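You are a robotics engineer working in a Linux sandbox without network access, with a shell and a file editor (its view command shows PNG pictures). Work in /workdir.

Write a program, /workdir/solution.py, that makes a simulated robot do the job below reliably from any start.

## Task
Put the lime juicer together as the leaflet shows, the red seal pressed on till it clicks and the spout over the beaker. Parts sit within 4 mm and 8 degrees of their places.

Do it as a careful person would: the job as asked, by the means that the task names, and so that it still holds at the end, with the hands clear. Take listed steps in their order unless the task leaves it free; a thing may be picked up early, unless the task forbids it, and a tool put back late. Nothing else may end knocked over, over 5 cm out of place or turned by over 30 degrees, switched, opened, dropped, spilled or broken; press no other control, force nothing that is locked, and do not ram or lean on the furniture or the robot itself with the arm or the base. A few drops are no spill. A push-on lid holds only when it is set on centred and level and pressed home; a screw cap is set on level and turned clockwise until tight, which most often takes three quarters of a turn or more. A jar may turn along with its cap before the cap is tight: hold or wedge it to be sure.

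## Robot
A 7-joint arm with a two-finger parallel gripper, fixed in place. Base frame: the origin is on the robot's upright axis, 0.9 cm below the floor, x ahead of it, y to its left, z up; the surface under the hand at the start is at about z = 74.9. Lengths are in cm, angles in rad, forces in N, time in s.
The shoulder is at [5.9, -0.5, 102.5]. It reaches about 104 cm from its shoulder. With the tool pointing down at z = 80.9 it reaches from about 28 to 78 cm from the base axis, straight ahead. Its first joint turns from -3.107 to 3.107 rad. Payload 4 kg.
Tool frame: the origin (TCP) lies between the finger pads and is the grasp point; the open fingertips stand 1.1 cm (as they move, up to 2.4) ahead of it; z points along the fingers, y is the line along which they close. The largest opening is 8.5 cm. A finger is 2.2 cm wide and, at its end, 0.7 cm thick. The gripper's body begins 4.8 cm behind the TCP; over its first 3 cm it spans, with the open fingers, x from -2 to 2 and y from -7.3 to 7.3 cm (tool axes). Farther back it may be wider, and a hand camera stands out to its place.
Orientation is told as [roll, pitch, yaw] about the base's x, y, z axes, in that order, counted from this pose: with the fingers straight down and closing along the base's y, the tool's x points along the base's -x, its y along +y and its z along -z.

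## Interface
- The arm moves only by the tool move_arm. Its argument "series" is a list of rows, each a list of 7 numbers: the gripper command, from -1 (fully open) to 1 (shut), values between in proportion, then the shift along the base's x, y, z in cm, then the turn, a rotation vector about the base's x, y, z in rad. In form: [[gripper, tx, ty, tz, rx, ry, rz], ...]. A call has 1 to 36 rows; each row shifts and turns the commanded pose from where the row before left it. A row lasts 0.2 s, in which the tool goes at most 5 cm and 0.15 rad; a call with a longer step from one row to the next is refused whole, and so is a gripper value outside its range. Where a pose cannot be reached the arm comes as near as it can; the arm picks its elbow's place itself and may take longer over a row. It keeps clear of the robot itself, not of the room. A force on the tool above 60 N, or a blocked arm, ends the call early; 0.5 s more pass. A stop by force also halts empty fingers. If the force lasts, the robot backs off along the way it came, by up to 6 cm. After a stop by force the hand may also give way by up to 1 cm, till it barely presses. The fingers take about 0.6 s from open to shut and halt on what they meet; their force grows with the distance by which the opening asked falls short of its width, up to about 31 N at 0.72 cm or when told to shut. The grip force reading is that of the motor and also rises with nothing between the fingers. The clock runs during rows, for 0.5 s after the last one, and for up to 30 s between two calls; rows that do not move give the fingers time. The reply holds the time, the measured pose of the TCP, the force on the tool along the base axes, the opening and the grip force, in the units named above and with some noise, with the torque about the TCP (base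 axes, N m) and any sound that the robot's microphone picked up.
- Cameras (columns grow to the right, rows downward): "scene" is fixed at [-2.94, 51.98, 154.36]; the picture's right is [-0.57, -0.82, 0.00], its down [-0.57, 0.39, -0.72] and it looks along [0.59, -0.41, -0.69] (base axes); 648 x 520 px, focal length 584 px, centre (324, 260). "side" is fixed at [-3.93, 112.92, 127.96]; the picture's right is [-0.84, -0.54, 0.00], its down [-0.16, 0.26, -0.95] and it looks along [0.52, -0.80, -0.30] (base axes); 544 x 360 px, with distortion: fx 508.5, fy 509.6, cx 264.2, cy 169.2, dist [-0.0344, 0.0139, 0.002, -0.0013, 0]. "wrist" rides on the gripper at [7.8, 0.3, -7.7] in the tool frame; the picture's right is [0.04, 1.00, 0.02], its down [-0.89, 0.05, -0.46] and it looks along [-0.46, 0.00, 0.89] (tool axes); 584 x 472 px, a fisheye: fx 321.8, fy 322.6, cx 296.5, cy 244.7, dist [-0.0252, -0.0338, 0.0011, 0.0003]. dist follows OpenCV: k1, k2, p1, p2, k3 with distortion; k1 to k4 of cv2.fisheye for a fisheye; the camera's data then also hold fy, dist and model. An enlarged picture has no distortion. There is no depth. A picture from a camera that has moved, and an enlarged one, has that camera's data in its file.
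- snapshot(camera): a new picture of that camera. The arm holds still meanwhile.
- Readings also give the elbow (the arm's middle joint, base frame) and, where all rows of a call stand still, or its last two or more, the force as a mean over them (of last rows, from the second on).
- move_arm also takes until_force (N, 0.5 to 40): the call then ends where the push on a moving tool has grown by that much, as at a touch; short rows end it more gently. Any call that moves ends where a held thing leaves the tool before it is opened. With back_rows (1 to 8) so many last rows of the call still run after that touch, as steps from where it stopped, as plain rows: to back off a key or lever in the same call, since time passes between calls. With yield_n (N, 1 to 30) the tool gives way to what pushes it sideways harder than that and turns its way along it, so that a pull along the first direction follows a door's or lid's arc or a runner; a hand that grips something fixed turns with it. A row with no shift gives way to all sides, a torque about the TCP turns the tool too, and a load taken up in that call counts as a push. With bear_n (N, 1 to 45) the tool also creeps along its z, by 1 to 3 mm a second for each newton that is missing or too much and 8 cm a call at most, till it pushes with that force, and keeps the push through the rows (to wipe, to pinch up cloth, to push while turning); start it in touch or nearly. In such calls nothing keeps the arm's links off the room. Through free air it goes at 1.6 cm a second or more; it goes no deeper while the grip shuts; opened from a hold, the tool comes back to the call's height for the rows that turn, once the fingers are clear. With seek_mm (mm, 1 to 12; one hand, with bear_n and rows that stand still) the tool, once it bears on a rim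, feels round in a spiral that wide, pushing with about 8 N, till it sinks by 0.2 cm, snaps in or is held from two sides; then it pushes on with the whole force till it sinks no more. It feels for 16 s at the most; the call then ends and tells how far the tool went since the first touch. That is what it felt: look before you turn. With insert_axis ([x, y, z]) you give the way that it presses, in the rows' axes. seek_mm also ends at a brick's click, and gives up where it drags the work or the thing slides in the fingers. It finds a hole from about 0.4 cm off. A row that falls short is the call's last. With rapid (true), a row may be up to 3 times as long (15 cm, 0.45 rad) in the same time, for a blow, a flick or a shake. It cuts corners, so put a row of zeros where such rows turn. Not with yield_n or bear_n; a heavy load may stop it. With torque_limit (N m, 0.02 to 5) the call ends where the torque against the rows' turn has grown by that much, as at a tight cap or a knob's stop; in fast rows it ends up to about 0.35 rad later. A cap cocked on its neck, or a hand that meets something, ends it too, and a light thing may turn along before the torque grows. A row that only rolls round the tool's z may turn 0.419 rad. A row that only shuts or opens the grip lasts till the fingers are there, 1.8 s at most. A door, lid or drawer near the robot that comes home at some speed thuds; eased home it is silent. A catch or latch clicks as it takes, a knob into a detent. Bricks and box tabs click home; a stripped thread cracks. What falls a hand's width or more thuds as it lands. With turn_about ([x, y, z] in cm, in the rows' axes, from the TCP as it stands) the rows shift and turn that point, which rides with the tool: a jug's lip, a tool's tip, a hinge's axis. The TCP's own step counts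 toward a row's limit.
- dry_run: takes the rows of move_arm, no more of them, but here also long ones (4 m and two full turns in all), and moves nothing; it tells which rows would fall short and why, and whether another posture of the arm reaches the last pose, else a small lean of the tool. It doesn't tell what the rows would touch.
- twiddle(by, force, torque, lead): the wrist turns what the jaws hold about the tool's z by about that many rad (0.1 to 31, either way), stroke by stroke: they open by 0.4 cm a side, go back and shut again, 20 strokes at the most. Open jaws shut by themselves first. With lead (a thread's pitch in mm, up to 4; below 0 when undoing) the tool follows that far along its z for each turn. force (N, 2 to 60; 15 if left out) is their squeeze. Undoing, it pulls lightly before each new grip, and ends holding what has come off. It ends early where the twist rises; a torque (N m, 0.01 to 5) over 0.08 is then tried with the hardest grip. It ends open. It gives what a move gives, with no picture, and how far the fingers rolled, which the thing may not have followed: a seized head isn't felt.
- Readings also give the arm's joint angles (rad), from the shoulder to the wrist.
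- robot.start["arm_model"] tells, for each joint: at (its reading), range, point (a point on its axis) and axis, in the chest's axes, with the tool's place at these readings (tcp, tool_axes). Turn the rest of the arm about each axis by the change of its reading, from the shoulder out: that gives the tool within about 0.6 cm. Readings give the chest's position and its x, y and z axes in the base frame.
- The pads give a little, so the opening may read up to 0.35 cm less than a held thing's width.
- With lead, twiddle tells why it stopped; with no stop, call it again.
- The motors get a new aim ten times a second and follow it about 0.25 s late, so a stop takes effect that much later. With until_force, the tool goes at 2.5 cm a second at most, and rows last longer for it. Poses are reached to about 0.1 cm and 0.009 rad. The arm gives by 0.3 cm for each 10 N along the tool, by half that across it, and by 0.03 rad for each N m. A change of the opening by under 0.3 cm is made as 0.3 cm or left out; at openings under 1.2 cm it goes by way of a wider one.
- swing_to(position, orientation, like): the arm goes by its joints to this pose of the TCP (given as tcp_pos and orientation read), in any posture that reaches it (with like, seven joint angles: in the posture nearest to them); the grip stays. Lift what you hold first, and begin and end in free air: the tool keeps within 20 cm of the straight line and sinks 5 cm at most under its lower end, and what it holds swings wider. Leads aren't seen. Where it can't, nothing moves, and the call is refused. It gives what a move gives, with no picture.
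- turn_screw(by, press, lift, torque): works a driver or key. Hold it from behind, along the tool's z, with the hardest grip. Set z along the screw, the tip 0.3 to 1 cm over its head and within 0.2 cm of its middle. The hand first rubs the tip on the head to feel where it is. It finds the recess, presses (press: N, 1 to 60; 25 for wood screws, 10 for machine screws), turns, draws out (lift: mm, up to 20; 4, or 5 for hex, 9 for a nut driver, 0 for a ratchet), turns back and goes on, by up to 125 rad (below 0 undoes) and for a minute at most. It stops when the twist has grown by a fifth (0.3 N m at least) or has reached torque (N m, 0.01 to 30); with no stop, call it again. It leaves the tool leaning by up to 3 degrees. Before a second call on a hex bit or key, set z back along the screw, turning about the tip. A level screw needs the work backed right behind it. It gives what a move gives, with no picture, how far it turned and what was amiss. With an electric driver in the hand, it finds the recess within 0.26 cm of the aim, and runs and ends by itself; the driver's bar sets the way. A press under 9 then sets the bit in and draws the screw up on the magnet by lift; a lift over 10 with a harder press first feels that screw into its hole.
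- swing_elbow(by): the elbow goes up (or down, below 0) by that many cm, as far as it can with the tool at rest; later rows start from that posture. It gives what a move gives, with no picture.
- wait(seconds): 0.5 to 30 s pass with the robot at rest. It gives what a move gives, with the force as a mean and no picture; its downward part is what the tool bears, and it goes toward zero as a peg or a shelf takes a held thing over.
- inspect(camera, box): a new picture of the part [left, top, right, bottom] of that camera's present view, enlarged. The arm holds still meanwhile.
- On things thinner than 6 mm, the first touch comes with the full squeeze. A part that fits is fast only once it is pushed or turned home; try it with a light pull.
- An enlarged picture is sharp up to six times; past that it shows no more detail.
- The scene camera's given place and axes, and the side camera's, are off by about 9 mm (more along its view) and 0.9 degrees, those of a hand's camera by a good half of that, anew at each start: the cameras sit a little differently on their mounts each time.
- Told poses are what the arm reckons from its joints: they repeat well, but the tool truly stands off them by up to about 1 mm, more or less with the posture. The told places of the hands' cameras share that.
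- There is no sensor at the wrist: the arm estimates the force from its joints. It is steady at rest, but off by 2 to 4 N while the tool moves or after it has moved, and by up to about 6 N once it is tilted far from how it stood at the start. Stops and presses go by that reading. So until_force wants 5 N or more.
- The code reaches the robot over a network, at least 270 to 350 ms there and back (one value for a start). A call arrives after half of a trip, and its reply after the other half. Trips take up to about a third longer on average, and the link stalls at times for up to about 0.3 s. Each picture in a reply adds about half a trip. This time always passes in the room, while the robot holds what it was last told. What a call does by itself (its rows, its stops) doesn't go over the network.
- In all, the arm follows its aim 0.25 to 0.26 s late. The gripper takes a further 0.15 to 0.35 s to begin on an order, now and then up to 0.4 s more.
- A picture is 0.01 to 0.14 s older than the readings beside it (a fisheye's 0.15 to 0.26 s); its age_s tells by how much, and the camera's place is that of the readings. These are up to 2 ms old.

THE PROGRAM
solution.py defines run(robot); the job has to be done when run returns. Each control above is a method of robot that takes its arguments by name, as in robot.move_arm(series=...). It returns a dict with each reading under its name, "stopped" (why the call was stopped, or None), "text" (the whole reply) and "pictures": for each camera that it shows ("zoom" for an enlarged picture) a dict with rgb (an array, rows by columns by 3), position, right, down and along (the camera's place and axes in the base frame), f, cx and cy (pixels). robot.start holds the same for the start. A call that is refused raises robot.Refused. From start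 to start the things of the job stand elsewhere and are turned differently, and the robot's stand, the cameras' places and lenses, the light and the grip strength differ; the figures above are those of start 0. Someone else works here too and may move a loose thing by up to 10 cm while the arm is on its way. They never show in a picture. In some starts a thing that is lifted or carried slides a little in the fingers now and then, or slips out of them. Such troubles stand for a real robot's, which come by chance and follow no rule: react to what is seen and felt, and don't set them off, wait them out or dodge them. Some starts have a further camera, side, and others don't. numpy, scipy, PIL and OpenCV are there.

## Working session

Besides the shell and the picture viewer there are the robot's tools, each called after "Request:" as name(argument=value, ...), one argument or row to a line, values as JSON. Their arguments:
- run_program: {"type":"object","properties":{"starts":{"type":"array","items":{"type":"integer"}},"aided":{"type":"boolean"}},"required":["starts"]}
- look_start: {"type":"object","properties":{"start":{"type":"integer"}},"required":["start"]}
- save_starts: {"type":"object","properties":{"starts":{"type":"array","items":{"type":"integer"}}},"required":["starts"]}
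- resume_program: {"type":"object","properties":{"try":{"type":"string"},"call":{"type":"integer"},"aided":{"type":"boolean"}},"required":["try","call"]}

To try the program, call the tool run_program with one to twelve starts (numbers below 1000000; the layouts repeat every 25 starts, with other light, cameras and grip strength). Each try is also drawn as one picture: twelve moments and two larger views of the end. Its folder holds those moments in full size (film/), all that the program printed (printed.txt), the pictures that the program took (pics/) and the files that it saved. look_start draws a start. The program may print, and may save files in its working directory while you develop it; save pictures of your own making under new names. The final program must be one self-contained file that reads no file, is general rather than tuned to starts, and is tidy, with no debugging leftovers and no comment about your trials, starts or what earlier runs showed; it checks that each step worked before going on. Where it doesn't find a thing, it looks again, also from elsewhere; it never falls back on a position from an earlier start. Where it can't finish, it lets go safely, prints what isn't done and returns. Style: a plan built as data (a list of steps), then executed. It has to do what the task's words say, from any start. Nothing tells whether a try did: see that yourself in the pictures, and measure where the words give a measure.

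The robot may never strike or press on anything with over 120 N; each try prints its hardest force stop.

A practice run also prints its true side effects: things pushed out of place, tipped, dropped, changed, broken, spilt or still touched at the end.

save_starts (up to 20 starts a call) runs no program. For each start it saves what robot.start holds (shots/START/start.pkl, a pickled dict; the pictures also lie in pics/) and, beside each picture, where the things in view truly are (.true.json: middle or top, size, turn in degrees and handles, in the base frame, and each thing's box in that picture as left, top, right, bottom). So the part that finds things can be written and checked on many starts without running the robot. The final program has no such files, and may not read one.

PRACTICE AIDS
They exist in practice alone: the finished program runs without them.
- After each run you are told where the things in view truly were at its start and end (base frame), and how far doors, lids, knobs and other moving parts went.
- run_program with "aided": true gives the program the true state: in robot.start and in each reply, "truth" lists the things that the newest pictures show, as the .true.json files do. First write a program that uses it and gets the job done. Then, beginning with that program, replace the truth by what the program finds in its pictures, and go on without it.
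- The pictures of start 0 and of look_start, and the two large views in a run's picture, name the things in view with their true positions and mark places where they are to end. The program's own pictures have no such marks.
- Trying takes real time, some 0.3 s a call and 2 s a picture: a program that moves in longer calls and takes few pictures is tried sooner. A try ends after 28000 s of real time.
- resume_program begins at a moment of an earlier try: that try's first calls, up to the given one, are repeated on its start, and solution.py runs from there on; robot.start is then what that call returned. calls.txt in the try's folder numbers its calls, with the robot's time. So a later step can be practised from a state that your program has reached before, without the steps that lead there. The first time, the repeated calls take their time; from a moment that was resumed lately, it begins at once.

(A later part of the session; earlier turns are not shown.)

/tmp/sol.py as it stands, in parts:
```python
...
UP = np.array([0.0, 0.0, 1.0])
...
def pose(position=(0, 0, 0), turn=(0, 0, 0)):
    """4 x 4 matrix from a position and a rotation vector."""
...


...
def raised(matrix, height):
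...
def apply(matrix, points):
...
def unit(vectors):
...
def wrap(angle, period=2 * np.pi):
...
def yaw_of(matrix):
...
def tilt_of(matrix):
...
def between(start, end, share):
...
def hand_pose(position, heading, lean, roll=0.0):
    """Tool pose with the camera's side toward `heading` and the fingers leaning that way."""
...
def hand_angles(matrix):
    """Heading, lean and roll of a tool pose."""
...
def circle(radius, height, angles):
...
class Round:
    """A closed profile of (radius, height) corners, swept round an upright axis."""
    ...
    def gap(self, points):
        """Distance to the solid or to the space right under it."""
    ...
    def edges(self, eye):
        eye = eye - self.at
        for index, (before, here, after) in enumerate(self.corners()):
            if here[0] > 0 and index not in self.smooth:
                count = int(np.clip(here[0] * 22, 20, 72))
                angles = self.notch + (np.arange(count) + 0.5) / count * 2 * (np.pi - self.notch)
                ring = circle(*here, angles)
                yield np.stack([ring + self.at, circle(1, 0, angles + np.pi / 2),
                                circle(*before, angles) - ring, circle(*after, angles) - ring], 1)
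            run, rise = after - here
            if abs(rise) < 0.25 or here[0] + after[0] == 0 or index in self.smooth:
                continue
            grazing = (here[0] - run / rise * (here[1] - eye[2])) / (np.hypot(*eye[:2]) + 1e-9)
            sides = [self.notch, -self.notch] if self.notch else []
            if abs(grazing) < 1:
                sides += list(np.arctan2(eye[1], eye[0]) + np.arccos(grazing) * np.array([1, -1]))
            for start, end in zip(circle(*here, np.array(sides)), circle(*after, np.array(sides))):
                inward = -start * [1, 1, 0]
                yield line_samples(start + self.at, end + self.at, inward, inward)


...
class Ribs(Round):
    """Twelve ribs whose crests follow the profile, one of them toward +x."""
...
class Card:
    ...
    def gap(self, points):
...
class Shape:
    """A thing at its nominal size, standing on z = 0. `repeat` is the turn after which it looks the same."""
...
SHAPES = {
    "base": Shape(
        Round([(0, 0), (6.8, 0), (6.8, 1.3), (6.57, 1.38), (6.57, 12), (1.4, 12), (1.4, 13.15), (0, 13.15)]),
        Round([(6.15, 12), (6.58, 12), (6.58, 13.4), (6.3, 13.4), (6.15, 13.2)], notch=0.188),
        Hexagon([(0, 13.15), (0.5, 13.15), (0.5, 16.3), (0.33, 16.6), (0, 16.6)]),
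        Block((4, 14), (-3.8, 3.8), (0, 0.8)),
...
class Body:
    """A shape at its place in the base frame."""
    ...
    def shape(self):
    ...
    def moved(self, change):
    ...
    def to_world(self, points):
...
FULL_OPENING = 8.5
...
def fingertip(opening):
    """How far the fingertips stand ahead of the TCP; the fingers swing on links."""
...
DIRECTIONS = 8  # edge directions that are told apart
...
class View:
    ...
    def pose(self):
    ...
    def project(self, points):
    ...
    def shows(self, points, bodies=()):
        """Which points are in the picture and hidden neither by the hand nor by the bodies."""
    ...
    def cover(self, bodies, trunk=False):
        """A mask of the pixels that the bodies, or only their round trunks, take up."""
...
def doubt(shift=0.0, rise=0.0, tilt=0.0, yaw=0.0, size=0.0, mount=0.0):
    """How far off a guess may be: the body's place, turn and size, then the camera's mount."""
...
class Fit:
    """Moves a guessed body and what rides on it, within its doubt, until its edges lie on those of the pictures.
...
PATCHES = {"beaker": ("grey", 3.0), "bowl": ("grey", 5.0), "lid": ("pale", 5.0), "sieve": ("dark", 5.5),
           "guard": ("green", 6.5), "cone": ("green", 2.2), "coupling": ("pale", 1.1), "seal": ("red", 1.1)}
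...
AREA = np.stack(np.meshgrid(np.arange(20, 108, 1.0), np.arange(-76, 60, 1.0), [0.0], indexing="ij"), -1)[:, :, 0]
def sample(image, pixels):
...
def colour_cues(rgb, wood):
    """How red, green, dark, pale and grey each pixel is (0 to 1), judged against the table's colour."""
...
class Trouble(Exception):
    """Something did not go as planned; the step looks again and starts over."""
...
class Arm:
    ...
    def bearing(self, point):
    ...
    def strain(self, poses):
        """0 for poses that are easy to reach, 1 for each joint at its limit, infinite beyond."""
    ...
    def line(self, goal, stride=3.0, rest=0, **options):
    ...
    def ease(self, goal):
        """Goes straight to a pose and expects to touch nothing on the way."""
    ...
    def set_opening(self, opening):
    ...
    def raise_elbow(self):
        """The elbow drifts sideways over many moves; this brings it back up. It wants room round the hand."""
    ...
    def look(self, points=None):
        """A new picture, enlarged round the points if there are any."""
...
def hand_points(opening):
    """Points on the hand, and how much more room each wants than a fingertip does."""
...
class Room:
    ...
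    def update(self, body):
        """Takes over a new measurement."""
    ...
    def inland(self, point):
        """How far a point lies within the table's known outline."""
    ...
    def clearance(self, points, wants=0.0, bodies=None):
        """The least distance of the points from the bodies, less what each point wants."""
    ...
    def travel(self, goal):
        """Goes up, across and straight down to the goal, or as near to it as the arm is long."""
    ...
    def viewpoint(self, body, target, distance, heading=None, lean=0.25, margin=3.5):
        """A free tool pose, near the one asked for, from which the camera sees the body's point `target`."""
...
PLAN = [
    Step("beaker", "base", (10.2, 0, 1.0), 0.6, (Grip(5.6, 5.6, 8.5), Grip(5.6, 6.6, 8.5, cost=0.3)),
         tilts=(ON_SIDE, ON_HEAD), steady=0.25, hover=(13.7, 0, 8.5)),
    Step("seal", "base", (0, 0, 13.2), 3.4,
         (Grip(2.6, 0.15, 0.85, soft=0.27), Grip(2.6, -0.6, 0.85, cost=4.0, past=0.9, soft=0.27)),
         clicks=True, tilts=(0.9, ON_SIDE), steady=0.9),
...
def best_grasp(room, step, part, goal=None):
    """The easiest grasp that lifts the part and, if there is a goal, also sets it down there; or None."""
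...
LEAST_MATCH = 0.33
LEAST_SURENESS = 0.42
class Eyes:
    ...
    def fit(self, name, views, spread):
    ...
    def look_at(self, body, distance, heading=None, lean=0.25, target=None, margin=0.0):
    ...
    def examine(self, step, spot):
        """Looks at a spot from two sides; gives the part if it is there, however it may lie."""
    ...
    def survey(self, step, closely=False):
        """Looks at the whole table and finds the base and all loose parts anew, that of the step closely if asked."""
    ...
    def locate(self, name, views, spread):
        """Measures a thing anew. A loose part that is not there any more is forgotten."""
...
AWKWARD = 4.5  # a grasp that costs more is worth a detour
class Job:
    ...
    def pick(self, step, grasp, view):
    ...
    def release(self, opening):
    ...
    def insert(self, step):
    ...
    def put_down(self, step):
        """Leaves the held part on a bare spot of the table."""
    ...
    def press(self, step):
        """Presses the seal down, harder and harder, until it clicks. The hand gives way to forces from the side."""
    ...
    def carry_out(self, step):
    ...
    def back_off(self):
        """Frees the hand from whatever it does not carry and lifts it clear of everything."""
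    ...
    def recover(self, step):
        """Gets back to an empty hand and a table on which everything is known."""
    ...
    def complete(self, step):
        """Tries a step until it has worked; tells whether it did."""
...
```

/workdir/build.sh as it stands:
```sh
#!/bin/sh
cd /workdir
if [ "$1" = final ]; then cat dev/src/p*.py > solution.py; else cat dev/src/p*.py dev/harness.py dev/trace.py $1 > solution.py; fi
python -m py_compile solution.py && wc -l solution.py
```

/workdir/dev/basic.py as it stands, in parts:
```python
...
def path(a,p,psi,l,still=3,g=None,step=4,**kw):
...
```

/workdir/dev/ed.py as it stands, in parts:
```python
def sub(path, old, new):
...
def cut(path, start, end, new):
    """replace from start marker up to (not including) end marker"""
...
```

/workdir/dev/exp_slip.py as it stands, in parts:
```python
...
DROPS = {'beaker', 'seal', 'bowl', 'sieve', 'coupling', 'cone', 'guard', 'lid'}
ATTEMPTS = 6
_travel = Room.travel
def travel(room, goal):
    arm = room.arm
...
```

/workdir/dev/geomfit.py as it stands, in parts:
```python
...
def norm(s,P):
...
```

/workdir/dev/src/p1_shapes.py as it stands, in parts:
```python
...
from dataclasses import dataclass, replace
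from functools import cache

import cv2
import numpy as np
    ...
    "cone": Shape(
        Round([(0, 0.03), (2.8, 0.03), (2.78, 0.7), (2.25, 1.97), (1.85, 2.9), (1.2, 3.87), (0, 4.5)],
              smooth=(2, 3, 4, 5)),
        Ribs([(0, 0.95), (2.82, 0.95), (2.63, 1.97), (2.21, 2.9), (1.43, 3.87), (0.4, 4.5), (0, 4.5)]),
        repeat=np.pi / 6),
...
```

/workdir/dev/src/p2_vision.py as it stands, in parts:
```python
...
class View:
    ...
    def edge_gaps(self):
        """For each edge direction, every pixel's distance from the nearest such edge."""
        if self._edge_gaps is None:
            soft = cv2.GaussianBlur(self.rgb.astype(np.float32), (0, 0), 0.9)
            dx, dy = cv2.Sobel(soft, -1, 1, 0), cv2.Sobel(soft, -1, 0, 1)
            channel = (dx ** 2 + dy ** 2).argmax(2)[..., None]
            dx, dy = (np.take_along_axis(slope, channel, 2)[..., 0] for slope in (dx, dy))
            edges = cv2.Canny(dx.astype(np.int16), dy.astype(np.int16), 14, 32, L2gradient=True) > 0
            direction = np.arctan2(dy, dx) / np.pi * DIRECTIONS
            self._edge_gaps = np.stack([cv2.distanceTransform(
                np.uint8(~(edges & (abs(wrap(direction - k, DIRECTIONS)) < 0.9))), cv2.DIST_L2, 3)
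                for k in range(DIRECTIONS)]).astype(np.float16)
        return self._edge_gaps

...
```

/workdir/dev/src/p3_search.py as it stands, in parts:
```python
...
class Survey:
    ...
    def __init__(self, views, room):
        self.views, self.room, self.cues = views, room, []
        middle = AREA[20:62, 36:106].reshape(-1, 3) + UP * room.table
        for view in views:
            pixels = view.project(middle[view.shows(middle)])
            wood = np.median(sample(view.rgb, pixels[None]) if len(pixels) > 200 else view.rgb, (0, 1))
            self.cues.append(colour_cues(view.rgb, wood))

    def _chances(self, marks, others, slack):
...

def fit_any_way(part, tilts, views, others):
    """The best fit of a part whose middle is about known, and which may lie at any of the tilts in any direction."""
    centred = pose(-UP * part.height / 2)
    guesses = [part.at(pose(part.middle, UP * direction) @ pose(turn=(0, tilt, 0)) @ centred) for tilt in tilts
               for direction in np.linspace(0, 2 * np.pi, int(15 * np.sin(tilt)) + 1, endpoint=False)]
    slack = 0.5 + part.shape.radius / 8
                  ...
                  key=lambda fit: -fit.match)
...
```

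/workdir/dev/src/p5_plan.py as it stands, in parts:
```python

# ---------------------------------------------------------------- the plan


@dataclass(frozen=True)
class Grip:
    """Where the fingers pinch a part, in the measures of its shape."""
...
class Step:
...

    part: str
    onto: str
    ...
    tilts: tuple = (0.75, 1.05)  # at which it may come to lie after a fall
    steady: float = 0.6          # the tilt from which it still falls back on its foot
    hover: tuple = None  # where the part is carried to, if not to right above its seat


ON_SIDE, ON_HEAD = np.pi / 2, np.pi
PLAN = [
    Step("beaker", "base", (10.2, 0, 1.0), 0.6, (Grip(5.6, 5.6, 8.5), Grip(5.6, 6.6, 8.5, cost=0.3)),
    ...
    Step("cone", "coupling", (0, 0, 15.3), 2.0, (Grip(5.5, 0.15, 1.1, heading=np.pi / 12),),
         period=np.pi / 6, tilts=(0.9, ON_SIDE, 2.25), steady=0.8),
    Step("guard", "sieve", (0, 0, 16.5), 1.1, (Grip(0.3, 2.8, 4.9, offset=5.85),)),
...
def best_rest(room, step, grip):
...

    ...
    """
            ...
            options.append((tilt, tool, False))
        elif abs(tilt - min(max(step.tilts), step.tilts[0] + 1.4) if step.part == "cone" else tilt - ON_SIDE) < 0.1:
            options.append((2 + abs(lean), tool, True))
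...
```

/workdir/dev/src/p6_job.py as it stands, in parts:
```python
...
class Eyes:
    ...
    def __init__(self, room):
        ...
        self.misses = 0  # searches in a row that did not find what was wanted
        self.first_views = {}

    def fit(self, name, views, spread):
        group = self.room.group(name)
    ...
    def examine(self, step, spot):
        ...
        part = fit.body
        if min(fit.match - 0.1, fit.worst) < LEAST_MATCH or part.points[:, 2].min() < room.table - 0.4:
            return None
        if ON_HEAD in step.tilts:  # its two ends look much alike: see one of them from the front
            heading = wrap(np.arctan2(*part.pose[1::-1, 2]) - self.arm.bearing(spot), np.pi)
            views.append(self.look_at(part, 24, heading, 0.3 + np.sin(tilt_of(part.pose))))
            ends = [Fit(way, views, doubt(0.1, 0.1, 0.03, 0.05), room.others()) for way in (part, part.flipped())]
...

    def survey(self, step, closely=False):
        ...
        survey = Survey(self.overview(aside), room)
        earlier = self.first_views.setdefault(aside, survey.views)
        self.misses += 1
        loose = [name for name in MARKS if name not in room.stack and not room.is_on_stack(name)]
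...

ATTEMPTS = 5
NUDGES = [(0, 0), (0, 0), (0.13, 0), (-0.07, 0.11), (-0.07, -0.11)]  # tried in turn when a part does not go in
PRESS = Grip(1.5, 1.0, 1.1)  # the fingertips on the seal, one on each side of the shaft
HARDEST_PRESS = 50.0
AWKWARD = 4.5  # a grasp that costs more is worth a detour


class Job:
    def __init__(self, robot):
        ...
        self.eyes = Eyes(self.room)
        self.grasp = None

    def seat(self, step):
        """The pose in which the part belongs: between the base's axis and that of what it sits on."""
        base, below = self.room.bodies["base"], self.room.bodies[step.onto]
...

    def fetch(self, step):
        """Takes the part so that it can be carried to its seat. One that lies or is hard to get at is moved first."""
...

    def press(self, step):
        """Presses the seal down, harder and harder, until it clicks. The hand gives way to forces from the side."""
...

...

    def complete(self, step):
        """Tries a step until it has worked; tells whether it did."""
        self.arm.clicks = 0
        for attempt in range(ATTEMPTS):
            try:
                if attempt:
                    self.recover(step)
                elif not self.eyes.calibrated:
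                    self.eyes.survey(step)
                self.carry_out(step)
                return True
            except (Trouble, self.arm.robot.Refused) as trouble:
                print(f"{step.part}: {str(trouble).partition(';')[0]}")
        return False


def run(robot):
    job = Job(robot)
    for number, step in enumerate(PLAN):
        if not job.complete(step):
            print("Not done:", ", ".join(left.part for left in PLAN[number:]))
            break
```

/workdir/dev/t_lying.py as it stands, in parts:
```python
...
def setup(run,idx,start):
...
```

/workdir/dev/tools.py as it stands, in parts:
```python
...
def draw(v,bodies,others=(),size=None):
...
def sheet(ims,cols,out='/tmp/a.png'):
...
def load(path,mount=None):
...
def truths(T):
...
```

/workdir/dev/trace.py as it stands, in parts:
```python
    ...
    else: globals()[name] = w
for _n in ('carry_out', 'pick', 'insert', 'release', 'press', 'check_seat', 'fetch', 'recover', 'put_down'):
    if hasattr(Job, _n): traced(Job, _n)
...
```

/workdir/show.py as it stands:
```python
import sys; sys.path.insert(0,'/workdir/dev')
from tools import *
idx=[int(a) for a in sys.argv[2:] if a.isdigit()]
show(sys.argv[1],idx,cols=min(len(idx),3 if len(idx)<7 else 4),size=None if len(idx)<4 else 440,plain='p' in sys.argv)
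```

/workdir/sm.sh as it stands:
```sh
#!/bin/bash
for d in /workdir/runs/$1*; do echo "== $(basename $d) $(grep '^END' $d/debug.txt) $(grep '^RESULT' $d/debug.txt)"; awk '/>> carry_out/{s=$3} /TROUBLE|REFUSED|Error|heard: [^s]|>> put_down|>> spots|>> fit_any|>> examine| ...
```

```bash
cd /workdir && python - <<'EOF'
import sys; sys.path.insert(0,'dev')
from ed import *
sub(p1,'''            if here[0] > 0 and index not in self.smooth:
                count = int(np.clip(here[0] * 22, 20, 72))
                angles = self.notch + (np.arange(count) + 0.5) / count * 2 * (np.pi - self.notch)
                ring = circle(*here, angles)
''','''            if here[0] > 0:
                count = int(np.clip(here[0] * 22, 20, 72))
                angles = self.notch + (np.arange(count) + 0.5) / count * 2 * (np.pi - self.notch)
                if index in self.smooth:  # a rounded corner shows only where the surface turns away from the eye
                    facing = [(circle(rise, -run, angles) * (eye - circle(*here, angles))).sum(1) > 0
                              for run, rise in (here - before, after - here)]
                    angles = angles[facing[0] != facing[1]]
                ring = circle(*here, angles)
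''')
EOF
cat > /tmp/c.py <<'EOF'
import sys; sys.path.insert(0,'/workdir/dev')
from tools import *
def one(path):
    V,L=load(path); out=[]
    for v in V: v.mount=L['views'][-1]['mount']
    for i,l in enumerate(L['views']):
        F=[Body(*f[:3]) for f in l.get('fits',[]) if f[0]=='cone']
        if not F: continue
        T=truths(V[i].truth)
        if V[i].held is None and np.linalg.norm(T['cone'].position-F[-1].position)>1: continue
        others=[b for n,b in T.items() if n not in('cone','coupling')]
        f=Fit(F[-1],[V[i]],doubt(.1,.03,0,.05),others); out.append((i,round(f.match,2)))
    return out
if __name__=='__main__':
    from multiprocessing import Pool
    P=sorted(glob.glob('/workdir/runs/016*/log.pkl'))+['/workdir/runs/018_start112/log.pkl']
    for p,o in zip(P,Pool(2).imap(one,P)):
        if len(o): print(p[-12:-8],' '.join('%d:%.2f'%x for x in o))
EOF
python /tmp/c.py 2>&1 | grep -v "Warn\|astype"
```

```text
t100 61:0.56 62:0.68 63:0.70 64:0.64 66:0.60 68:0.53 69:0.44
t101 68:0.55 69:0.63 70:0.63 71:0.68 73:0.62 75:0.67 76:0.41
t102 61:0.50 62:0.63 63:0.65 64:0.76 66:0.76 68:0.70 70:0.68 71:0.46
t103 81:0.57 82:0.65 83:0.68 84:0.70 86:0.68 88:0.61 89:0.47
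t106 61:0.44 62:0.52 63:0.58 64:0.74 66:0.72 68:0.58 69:0.41
t107 61:0.46 62:0.55 63:0.58 64:0.61 66:0.60 68:0.56 70:0.57 71:0.31
t108 69:0.45 70:0.58 71:0.62 72:0.64 74:0.64 76:0.63 78:0.55 79:0.30
t109 80:0.46 81:0.60 82:0.63 83:0.68 85:0.66 87:0.50 88:0.40
t110 61:0.51 62:0.61 63:0.61 64:0.69 66:0.62 68:0.62 70:0.57 71:0.31
t112 134:0.47 135:0.61 136:0.58 142:0.39 143:0.32 153:0.52 154:0.37 164:0.54 165:0.37 175:0.37 176:0.30 186:0.54 187:0.38 188:0.38
```

```bash
cd /workdir && cat > /tmp/d.py <<'EOF'
import sys; sys.path.insert(0,'/workdir/dev')
from tools import *
ims=[]
for run,i in (('018_start112',142),('018_start112',176),('016_start108',79),('016_start110',71)):
    V,L=load('/workdir/runs/%s/log.pkl'%run)
    v=V[i]; v.mount=L['views'][-1]['mount']; b=[Body(*f[:3]) for f in L['views'][i]['fits'] if f[0]=='cone'][-1]; b=Fit(b,[v],doubt(.1,.03,0,.05)).body; c=v.project(b.middle).astype(int)
    for bs in ([],[b]): ims.append(cv2.resize(draw(v,bs)[c[1]-150:c[1]+150,c[0]-150:c[0]+150],(450,450)))
sheet(ims,4)
EOF
python /tmp/d.py 2>&1 | grep -v "Warn\|astype"
```

```text
(no output)
```

View /tmp/a.png

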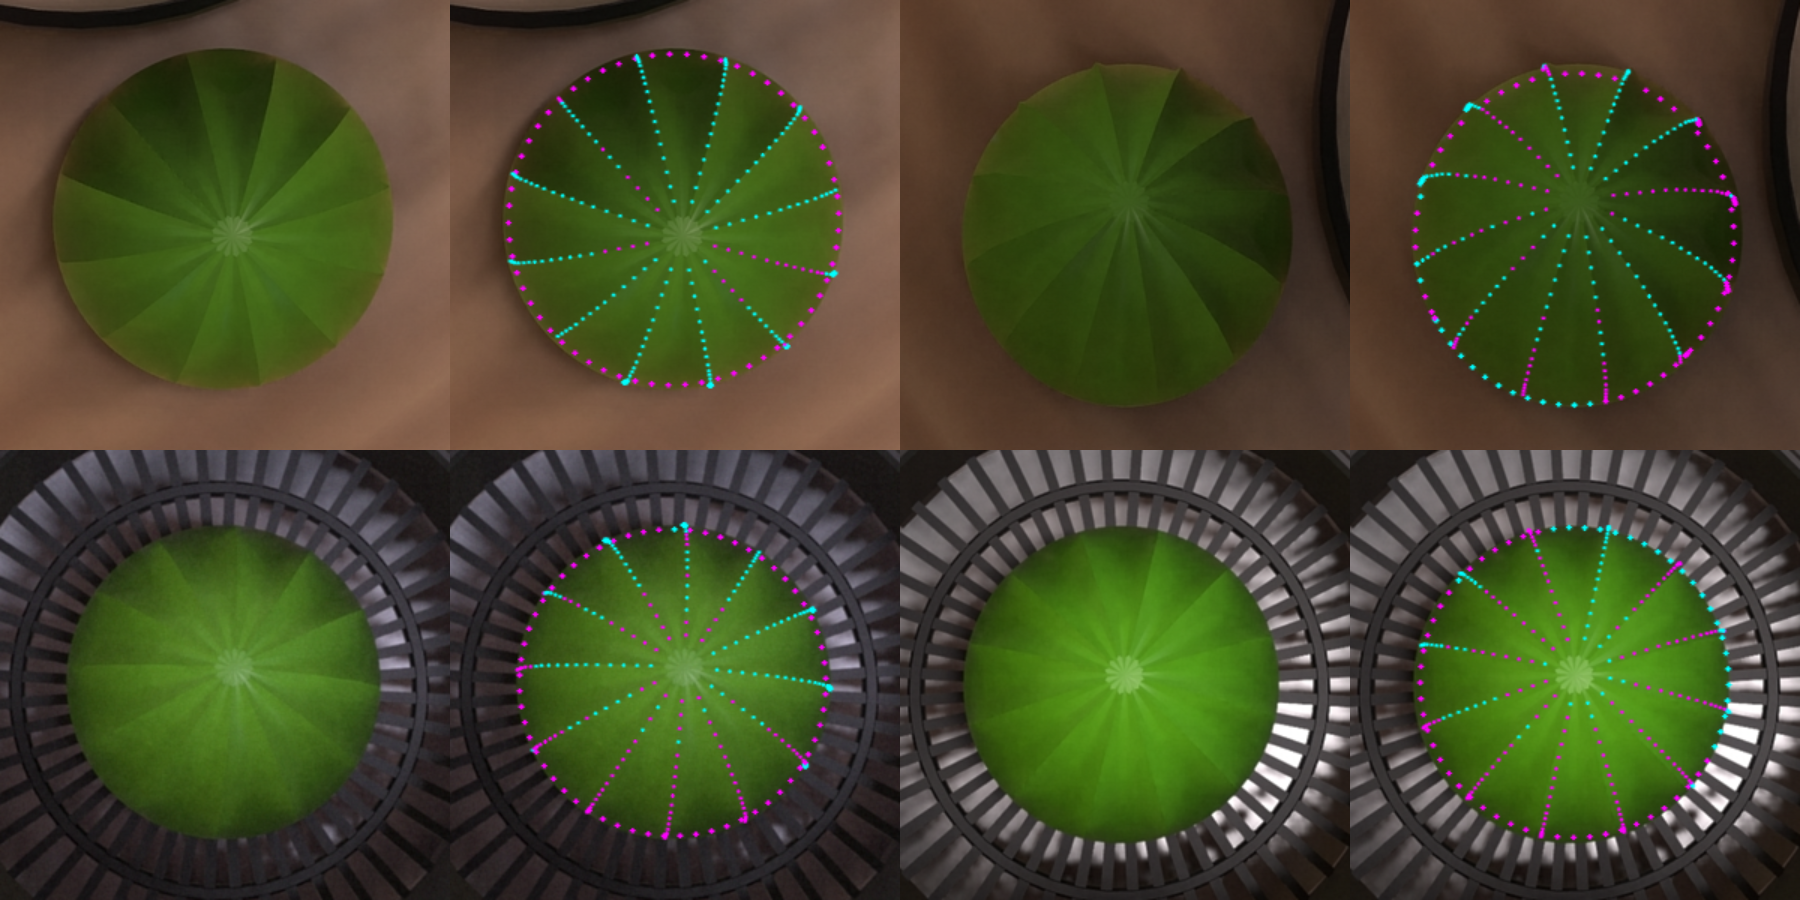

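```bash
cd /workdir && cat > /tmp/c.py <<'EOF'
import sys; sys.path.insert(0,'/workdir/dev')
from tools import *
D=[]
for path in [glob.glob('/workdir/runs/%s/log.pkl'%r)[0] for r in ('016_start100','016_start107','016_start108','016_start110','018_start112')]:
    V,L=load(path)
    for i,l in enumerate(L['views']):
        F=[Body(*f[:3]) for f in l.get('fits',[]) if f[0]=='cone']
        if not F: continue
        T=truths(V[i].truth); V[i].mount=L['views'][-1]['mount']
        if V[i].held is None and np.linalg.norm(T['cone'].position-F[-1].position)>1: continue
        D.append((V[i],F[-1],[b for n,b in T.items() if n in('sieve',)]))
D=D[::2]
def one(p):
    r,z,r2,rr,zr=p
    SHAPES['cone']=Shape(Round([(0,.03),(2.8,.03),(r,z),(r2,1.97),(1.85,2.9),(1.2,3.87),(0,4.5)],smooth=(2,3,4,5)),Ribs([(0, zr), (rr, zr), (2.63, 1.97), (2.21, 2.9), (1.43, 3.87), (0.4, 4.5), (0, 4.5)]),repeat=np.pi/6)
    m=np.array([Fit(b,[v],doubt(.1,.03,0,.05),o).match for v,b,o in D]); return '%s mean %.3f min %.2f'%(p,m.mean(),m.min())
if __name__=='__main__':
    from multiprocessing import Pool
    for o in Pool(2).imap(one,[(r,z,2.25,2.82,.95) for r in (2.78,2.8,2.83) for z in (.85,1.0,1.15)]+[(2.8,1.,2.4,2.82,.95),(2.8,1.,2.25,2.8,1.0),(2.8,1.,2.25,2.8,1.15)]): print(o)
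EOF
python /tmp/c.py 2>&1 | grep -v "Warn\|astype"
```

```text
(2.78, 0.85, 2.25, 2.82, 0.95) mean 0.538 min 0.34
(2.78, 1.0, 2.25, 2.82, 0.95) mean 0.571 min 0.41
(2.78, 1.15, 2.25, 2.82, 0.95) mean 0.592 min 0.48
(2.8, 0.85, 2.25, 2.82, 0.95) mean 0.571 min 0.41
(2.8, 1.0, 2.25, 2.82, 0.95) mean 0.600 min 0.49
(2.8, 1.15, 2.25, 2.82, 0.95) mean 0.591 min 0.49
(2.83, 0.85, 2.25, 2.82, 0.95) mean 0.600 min 0.50
(2.83, 1.0, 2.25, 2.82, 0.95) mean 0.589 min 0.47
(2.83, 1.15, 2.25, 2.82, 0.95) mean 0.554 min 0.37
(2.8, 1.0, 2.4, 2.82, 0.95) mean 0.600 min 0.49
(2.8, 1.0, 2.25, 2.8, 1.0) mean 0.598 min 0.49
(2.8, 1.0, 2.25, 2.8, 1.15) mean 0.605 min 0.48
```

```bash
cd /workdir && python - <<'EOF'
import sys; sys.path.insert(0,'dev')
from ed import *
sub(p1,'(2.8, 0.03), (2.78, 0.7), (2.25, 1.97)','(2.8, 0.03), (2.8, 1.05), (2.25, 1.97)')
sub(p1,'Ribs([(0, 0.95), (2.82, 0.95),','Ribs([(0, 1.1), (2.8, 1.1),')
sub(p2,'''                for k in range(DIRECTIONS)]).astype(np.float16)''','''                for k in range(DIRECTIONS)]).clip(0, 999).astype(np.float16)''')

# colour check
sub(p3,'''        self.views, self.room, self.cues = views, room, []
        middle = AREA[20:62, 36:106].reshape(-1, 3) + UP * room.table
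        for view in views:
            pixels = view.project(middle[view.shows(middle)])
            wood = np.median(sample(view.rgb, pixels[None]) if len(pixels) > 200 else view.rgb, (0, 1))
            self.cues.append(colour_cues(view.rgb, wood))
''','''        self.views, self.room, woods = views, room, []
        middle = AREA[20:62, 36:106].reshape(-1, 3) + UP * room.table
        for view in views:
            pixels = view.project(middle[view.shows(middle)])
            woods.append(np.median(sample(view.rgb, pixels[None]) if len(pixels) > 200 else view.rgb, (0, 1)))
        self.cues = [colour_cues(view.rgb, wood) for view, wood in zip(views, woods)]
        self.wood = np.median(woods, 0)
''')
sub(p3,'''def fit_any_way(''','''def has_its_colour(part, view, wood):
    mask = view.cover([part])
    return (mask * colour_cues(view.rgb, wood)[PATCHES[part.name][0]]).sum() >= 0.12 * mask.sum()


def fit_any_way(''')
sub(p6,'''        self.first_views = {}
''','''        self.first_views = {}
        self.wood = None  # the table's colour
''')
sub(p6,'''        if min(fit.match - 0.1, fit.worst) < LEAST_MATCH or part.points[:, 2].min() < room.table - 0.4:
            return None
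''','''        if (fit.match < LEAST_SURENESS or part.points[:, 2].min() < room.table - 0.4
                or not any(has_its_colour(part, view, self.wood) for view in views)):
            return None
''')
sub(p6,'''0.3 + np.sin(tilt_of(part.pose))))''','''0.45 - 0.65 * np.sin(tilt_of(part.pose))))''')
sub(p6,'''        earlier = self.first_views.setdefault(aside, survey.views)
''','''        earlier, self.wood = self.first_views.setdefault(aside, survey.views), survey.wood
''')

# lying tilt as data
sub(p5,'''    steady: float = 0.6          # the tilt from which it still falls back on its foot
''','''    steady: float = 0.6          # the tilt from which it still falls back on its foot
    lying: float = ON_SIDE       # the tilt at which it lies still on its side
''')
sub(p5,'''ON_SIDE, ON_HEAD = np.pi / 2, np.pi
PLAN''','''PLAN''')
sub(p5,'''# ---------------------------------------------------------------- the plan

''','''# ---------------------------------------------------------------- the plan

ON_SIDE, ON_HEAD = np.pi / 2, np.pi

''')
sub(p5,'''tilts=(0.9, ON_SIDE, 2.25), steady=0.8)''','''tilts=(0.9, ON_SIDE, 2.25), steady=0.8, lying=2.25)''')
sub(p5,'''        elif abs(tilt - min(max(step.tilts), step.tilts[0] + 1.4) if step.part == "cone" else tilt - ON_SIDE) < 0.1:''','''        elif abs(tilt - step.lying) < 0.1:''')
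open(p5,'a').write('''

def best_push(room, part):
    """From where to where the shut fingers slide a part that lies too close to something into the open."""
    arm, others = room.arm, room.others(part.name)
    points, wants = hand_points(0.0)
    level = room.table + fingertip(0) + max(0.25 * (part.top - room.table), 0.4)
    options = []
    for angle in np.arange(24) * np.pi / 12:
        way = circle(1, 0, np.array([angle]))[0]
        frees = [room.clearance(part.points + way * length, bodies=others) for length in range(1, 10)]
        gains = np.minimum(frees, 2.8) - 0.1 * np.arange(1, 10)
        shift = way * (gains.argmax() + 1)
        blocked = any(body.gap(part.points + share * shift).tolist().count(0) > body.gap(part.points).tolist().count(0) + 2
                      for body in others for share in (0.25, 0.5, 0.75))
        rolling = np.sin(tilt_of(part.pose)) - abs(way @ part.pose[:3, 2])
        if not blocked and room.inland(part.middle + shift) > min(room.inland(part.middle), 4):
            options.append((gains.max() - 2 * rolling, angle, way, shift))
    for _, angle, way, shift in sorted(options, key=lambda option: -option[0]):
        start = part.middle + way * (((part.points - part.middle) @ way).min() - 2)
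        for heading in sorted(angle + np.arange(4) * np.pi / 2, key=lambda own: abs(wrap(own - arm.bearing(start)))):
            for lean in (0, 0.25, 0.5):
                tools = np.array([hand_pose((*(start + share * shift)[:2], level + lean), heading, lean)
                                  for share in np.linspace(0, 1 + 1 / np.linalg.norm(shift), 6)])
                if np.isfinite(arm.strain(tools)).all() and all(
                        room.clearance(apply(tool, points), wants, others) > 0.3 for tool in tools):
                    return tools[0], tools[-1]
    raise Trouble(f"the hand cannot get at the {part.name}")
''')
EOF
cat > dev/t_push.py <<'EOF'
from t_lying import *
for run,i,s in (('018_start111',121,111),('018_start114',29,114)):
    V,L,arm,room,part=setup(run,i,s)
    T=truths(V[5].truth)
    room.outline=cv2.convexHull(np.float32(np.concatenate([b.points[:,:2] for b in list(T.values())+[room.bodies['leaflet']]])))
    t0=time.time()
    print(part.middle,part.pose[:3,2],room.inland(part.middle),room.bodies['base'].position,room.bodies['base'].pose[:3,0])
    try:
        a,b=best_push(room,part); print(a[:3,3],b[:3,3],hand_angles(a),time.time()-t0)
    except Trouble as e: print(e)
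EOF
python dev/t_push.py; python show.py 018_start114 29 30
```

```text
[32.775 36.094 74.586] [ 0.58  -0.814 -0.014] 0.8869327203089029 [56.925  5.685 73.585] [-0.205 -0.979  0.   ]
[30.95  39.255 76.512] [33.95  34.059 76.512] [ 0.524 -0.     0.   ] 0.1196441650390625
[66.033 -9.05  77.064] [-0.132 -0.991 -0.006] 20.766466631259572 [75.15  -8.873 74.448] [-0.544  0.839  0.   ]
[64.281 -2.512 78.703] [64.799 -4.443 78.703] [0.262 0.5   0.   ] 0.19066429138183594
```

View /tmp/a.png

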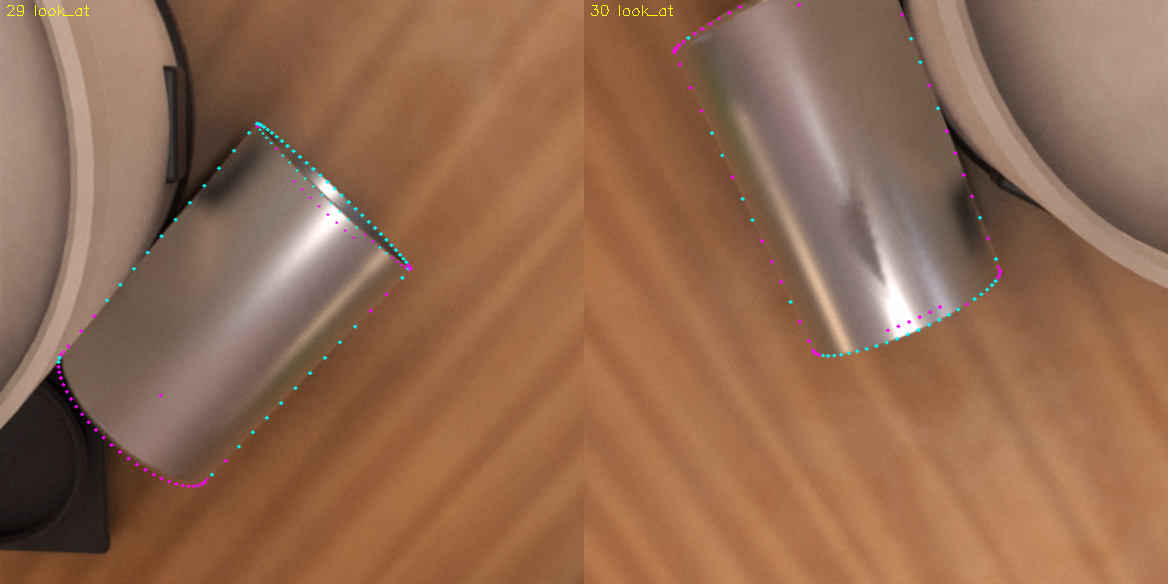

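```bash
cd /workdir && python - <<'EOF'
import sys; sys.path.insert(0,'dev')
from ed import *
cut(p5,'def best_push(',None,'''def pushing_stroke(room, part, angle, length):
    """The first and last pose of the shut hand as it slides the part that way; None if it has no room."""
    way = circle(1, 0, np.array([angle]))[0]
    start = part.middle + way * (((part.points - part.middle) @ way).min() - 2.4)
    start[2] = room.table + max(0.25 * (part.top - room.table), 0.5)
    points, wants = hand_points(0.0)
    for lean in (0, 0.25, 0.5):
        for heading in (angle, angle + np.pi, angle + np.pi / 2, angle - np.pi / 2):
            tool = hand_pose(start + UP * lean, heading, lean) @ pose(-UP * fingertip(0))
            tools = np.array([pose(way * gone) @ tool for gone in np.linspace(0, length + 1.3, 8)])
            if room.arm.strain(tools).max() < 1.5 and part.gap(apply(tool, points)).min() > 0.1 and all(
                    room.clearance(apply(own, points), wants, room.others(part.name)) > 0.3 for own in tools):
                return tools[0], tools[-1]
    return None


def best_push(room, step, part):
    """A stroke that slides a hemmed-in part to where it can be grasped, if possible so that it does not roll."""
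    others = room.others(part.name)
    core = part.to_world(np.r_[part.shape.points, part.shape.points * [1, 1, 0] + UP * part.shape.height / 2])
    core += 0.3 * unit(part.middle - core)
    lengthwise = np.arctan2(*part.pose[1::-1, 2])
    for turn in sorted(np.arange(24) * np.pi / 12, key=lambda turn: abs(np.sin(turn))):
        for length in np.arange(1.5, 13, 1.5):
            shift = circle(length, 0, np.array([lengthwise + turn]))[0]
            stroke = pushing_stroke(room, part, lengthwise + turn, length)
            if (stroke is None or room.clearance(core + shift, bodies=others) == 0
                    or room.inland(part.middle + shift) < min(room.inland(part.middle), 4)):
                break
            if best_grasp(room, step, part.moved(pose(shift * (1 - 1 / length)))):
                return stroke
    raise Trouble(f"the hand cannot get at the {part.name}")
''')
cut(p6,'''    def fetch(self, step):''','''    def press(''','''    def push_free(self, step):
        """Slides a part that lies too close to something for the fingers into the open."""
        arm = self.arm
        part = self.room.bodies[step.part]
        start, end = best_push(self.room, step, part)
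        above = part.top - self.room.table + 2
        self.room.travel(raised(start, above + 3))
        arm.set_opening(0.0)
        arm.ease(start)
        arm.line(end, 0.4, rest=1, until_force=6)
        self.room.update(part.moved(pose(0.8 * (arm.pose - start)[:3, 3])))
        arm.line(between(arm.aim, start, 0.15), 0.5)
        arm.line(raised(arm.aim, above + 3), 1.5, rest=1)
        arm.set_opening(FULL_OPENING)

    def fetch(self, step):
        """Takes the part so that it can be carried to its seat. One that lies or is hard to get at is moved first."""
        arm, room, eyes = self.arm, self.room, self.eyes
        for moves in range(5):
            if step.part not in room.bodies:
                raise Trouble(f"the {step.part} is not found")
            view = eyes.look_at(room.bodies[step.part], 22)
            arm.raise_elbow()
            part = eyes.locate(step.part, [view], doubt(0.4, yaw=0.2))
            grasp = best_grasp(room, step, part, self.seat(step))
            if grasp and (grasp.cost < AWKWARD or moves):
                return self.pick(step, grasp, view)
            grasp = best_grasp(room, step, part)
            if grasp:
                self.pick(step, grasp, view)
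                self.put_down(step)
            else:
                self.push_free(step)
            if grasp is None or tilt_of(part.pose) > 0.1:
                part = eyes.examine(step, room.bodies.pop(step.part).middle)
                if part:
                    room.bodies[step.part] = part
        raise Trouble(f"the hand cannot get at the {step.part}")

''')
cut(p6,'''    def complete(self, step):''',None,'''    def complete(self, step):
        """Tries a step until it has worked; tells whether it did."""
        self.arm.clicks = 0
        for attempt in range(ATTEMPTS):
            try:
                if attempt:
                    self.recover(step)
                elif not self.eyes.calibrated:
                    self.eyes.survey(step)
                self.carry_out(step)
                return True
            except self.troubles as trouble:
                print(f"{step.part}: {str(trouble).partition(';')[0]}")
        return False

    def give_up(self, step):
        """Sets down what the hand holds, if need be on whatever is right under it, and takes the hand away."""
        arm = self.arm
        with suppress(*self.troubles):
            if arm.held:
                self.back_off()
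                self.put_down(step)
        with suppress(*self.troubles):
            if arm.held:
                arm.line(raised(arm.aim, self.room.table - arm.pose[2, 3]), 0.3, until_force=6)
                self.release(min(arm.opening + 1, FULL_OPENING))
        with suppress(*self.troubles):
            self.back_off()

    def review(self):
        """A last look, from well clear of the juicer, at the parts that still show; names those out of place."""
        room = self.room
        base = room.bodies["base"]
        heading = wrap(yaw_of(base.pose) - self.arm.bearing(base.position))
        room.travel(room.viewpoint(room.bodies["beaker"], base.to_world(np.array([5, 0, 14])), 34, heading, 0.0, 6.0))
        view = self.arm.look(room.stack_points)
        fits = {name: self.eyes.fit(name, [view], doubt(0.1, 0.05, 0.01, 0.02)) for name in OUTER_PARTS}
        return [name for name, fit in fits.items() if fit.seen > 40 and fit.match < 0.6 * LEAST_MATCH]


def run(robot):
    job = Job(robot)
    for number, step in enumerate(PLAN):
        if not job.complete(step):
            job.give_up(step)
            print("Not done:", ", ".join(left.part for left in PLAN[number:]))
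            return
    try:
        disturbed = job.review()
        print("Not done, no longer in place: " + ", ".join(disturbed) if disturbed else "The juicer is put together.")
    except job.troubles as trouble:
        job.give_up(PLAN[-1])
        print(f"All parts are on, but the last look failed: {trouble}")
''')
sub(p6,'''        self.grasp = None

    def seat''','''        self.grasp = None
        self.troubles = (Trouble, robot.Refused)

    def seat''')
sub(p6,'''

ATTEMPTS = 5
''','''
ATTEMPTS = 6
''')
sub(p6,'''AWKWARD = 4.5  # a grasp that costs more is worth a detour
''','''AWKWARD = 4.5  # a grasp that costs more is worth a detour
OUTER_PARTS = ("beaker", "bowl", "guard", "lid")
''')
EOF
sed -i "s/best_push(room,part)/best_push(room,[s for s in PLAN if s.part==part.name][0],part)/" dev/t_push.py; python dev/t_push.py
sed -i "s/'recover', 'put_down')/'recover', 'put_down', 'push_free', 'give_up', 'review')/" dev/trace.py
sed -i 's/>> put_down|/>> put_down|>> push_free|>> give_up|/' sm.sh
grep -h "^END" runs/016*/debug.txt | head -3; tail -3 runs/016_start100/calls.txt; tail -2 runs/018_start112/calls.txt; ./build.sh
```

```text
[32.775 36.094 74.586] [ 0.58  -0.814 -0.014] 0.8869327203089029 [56.925  5.685 73.585] [-0.205 -0.979  0.   ]
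the hand cannot get at the coupling
[66.033 -9.05  77.064] [-0.132 -0.991 -0.006] 20.766466631259572 [75.15  -8.873 74.448] [-0.544  0.839  0.   ]
the hand cannot get at the beaker
END cpu 43
END cpu 53
END cpu 44
250 510.4 s move_arm
251 510.8 s inspect
252 511.3 s inspect
568 1390.6 s move_arm
569 1390.9 s inspect
1913 solution.py
```

```bash
cd /workdir && cat >> dev/t_push.py <<'EOF'
    lw=np.arctan2(*part.pose[1::-1,2]); step=[s for s in PLAN if s.part==part.name][0]
    core = part.to_world(np.r_[part.shape.points, part.shape.points * [1, 1, 0] + UP * part.shape.height / 2]); core += 0.3 * unit(part.middle - core)
    if len(sys.argv)>1:
      for turn in (0,np.pi,.26,-.26):
        print(turn,[(pushing_stroke(room,part,lw+turn,l) is not None, round(room.clearance(core+circle(l,0,np.array([lw+turn]))[0],bodies=room.others(part.name)),2), best_grasp(room,step,part.moved(pose(circle(l,0,np.array([lw+turn]))[0]))) is not None) for l in (1.5,3,6,9)])
EOF
python dev/t_push.py 1 | sed 's/np.float64//g'
```

```text
[32.775 36.094 74.586] [ 0.58  -0.814 -0.014] 0.8869327203089029 [56.925  5.685 73.585] [-0.205 -0.979  0.   ]
the hand cannot get at the coupling
0 [(False, (1.48), True), (False, (2.1), True), (False, (3.92), True), (False, 4.0, True)]
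3.141592653589793 [(True, (1.05), False), (True, (1.04), False), (True, (1.5), False), (True, (2.96), True)]
0.26 [(False, (1.1), True), (False, (1.38), True), (False, (2.72), True), (False, 4.0, True)]
-0.26 [(False, (1.83), True), (False, (2.74), True), (False, 4.0, True), (False, 4.0, True)]
[66.033 -9.05  77.064] [-0.132 -0.991 -0.006] 20.766466631259572 [75.15  -8.873 74.448] [-0.544  0.839  0.   ]
the hand cannot get at the beaker
0 [(False, (0.21), True), (False, (0.17), True), (False, (1.08), True), (False, (2.9), True)]
3.141592653589793 [(True, (0.0), False), (False, (0.0), False), (False, (0.0), False), (False, (0.0), False)]
0.26 [(False, (0.0), True), (False, (0.0), True), (False, (0.0), True), (False, (1.18), True)]
-0.26 [(False, (0.6), True), (False, (0.94), True), (False, (2.37), True), (False, 4.0, True)]
```

```bash
cd /workdir && python - <<'EOF'
import sys; sys.path.insert(0,'dev')
from ed import *
cut(p5,'def pushing_stroke(','def best_push(','''def pushing_stroke(room, part, angle, length):
    """The first and last pose of the shut hand as it slides the part that way; None if it has no room."""
    way, across = circle(1, 0, np.array([angle, angle + np.pi / 2]))
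    behind = part.middle + way * (((part.points - part.middle) @ way).min() - 2.4)
    points, wants = hand_points(0.0)
    for lean, aside, quarter in product((0, 0.25, 0.5), (0, 0.4, -0.4), (0, 2, 1, 3)):
        tip = behind + aside * part.shape.radius * across - 0.2 * (part.top - room.table) * UP
        tool = hand_pose(tip + 0.8 * lean * UP, angle + quarter * np.pi / 2, lean) @ pose(-UP * fingertip(0))
        tools = np.array([pose(way * gone) @ tool for gone in np.linspace(0, length + 1.3, 8)])
        if room.arm.strain(tools).max() < 1.5 and part.gap(apply(tool, points)).min() > 0.1 and all(
                room.clearance(apply(own, points), wants, room.others(part.name)) > 0.25 for own in tools):
            return tools[0], tools[-1]
    return None


''')
sub(p1,'from functools import cache\n','from functools import cache\nfrom itertools import product\n')
EOF
python dev/t_push.py  | sed 's/np.float64//g'
```

```text
[32.775 36.094 74.586] [ 0.58  -0.814 -0.014] 0.8869327203089029 [56.925  5.685 73.585] [-0.205 -0.979  0.   ]
[28.133 37.705 76.727] [33.409 35.297 76.727] [-0.428  0.25   0.   ] 0.4691004753112793
[66.033 -9.05  77.064] [-0.132 -0.991 -0.006] 20.766466631259572 [75.15  -8.873 74.448] [-0.544  0.839  0.   ]
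[ 68.593 -16.155  78.522] [ 65.982 -12.739  78.522] [0.653 0.5   0.   ] 1.4455351829528809
```

```bash
cd /workdir && python - <<'EOF'
import sys; sys.path.insert(0,'dev')
from ed import *
sub(p5,'product((0, 0.25, 0.5), (0, 0.4, -0.4)','product((0, 0.25, -0.25, 0.5, 0.75), (0, 0.4, -0.4)')
sub(p5,'tip + 0.8 * lean * UP','tip + 0.8 * abs(lean) * UP')
EOF
python dev/t_push.py  | sed 's/np.float64//g'; ./build.sh
```

```text
[32.775 36.094 74.586] [ 0.58  -0.814 -0.014] 0.8869327203089029 [56.925  5.685 73.585] [-0.205 -0.979  0.   ]
[28.133 37.705 76.727] [33.409 35.297 76.727] [-0.428  0.25   0.   ] 0.4964621067047119
[66.033 -9.05  77.064] [-0.132 -0.991 -0.006] 20.766466631259572 [75.15  -8.873 74.448] [-0.544  0.839  0.   ]
[ 69.039 -15.814  78.543] [ 66.428 -12.398  78.543] [-2.489 -0.25   0.   ] 1.416308879852295
1913 solution.py
```

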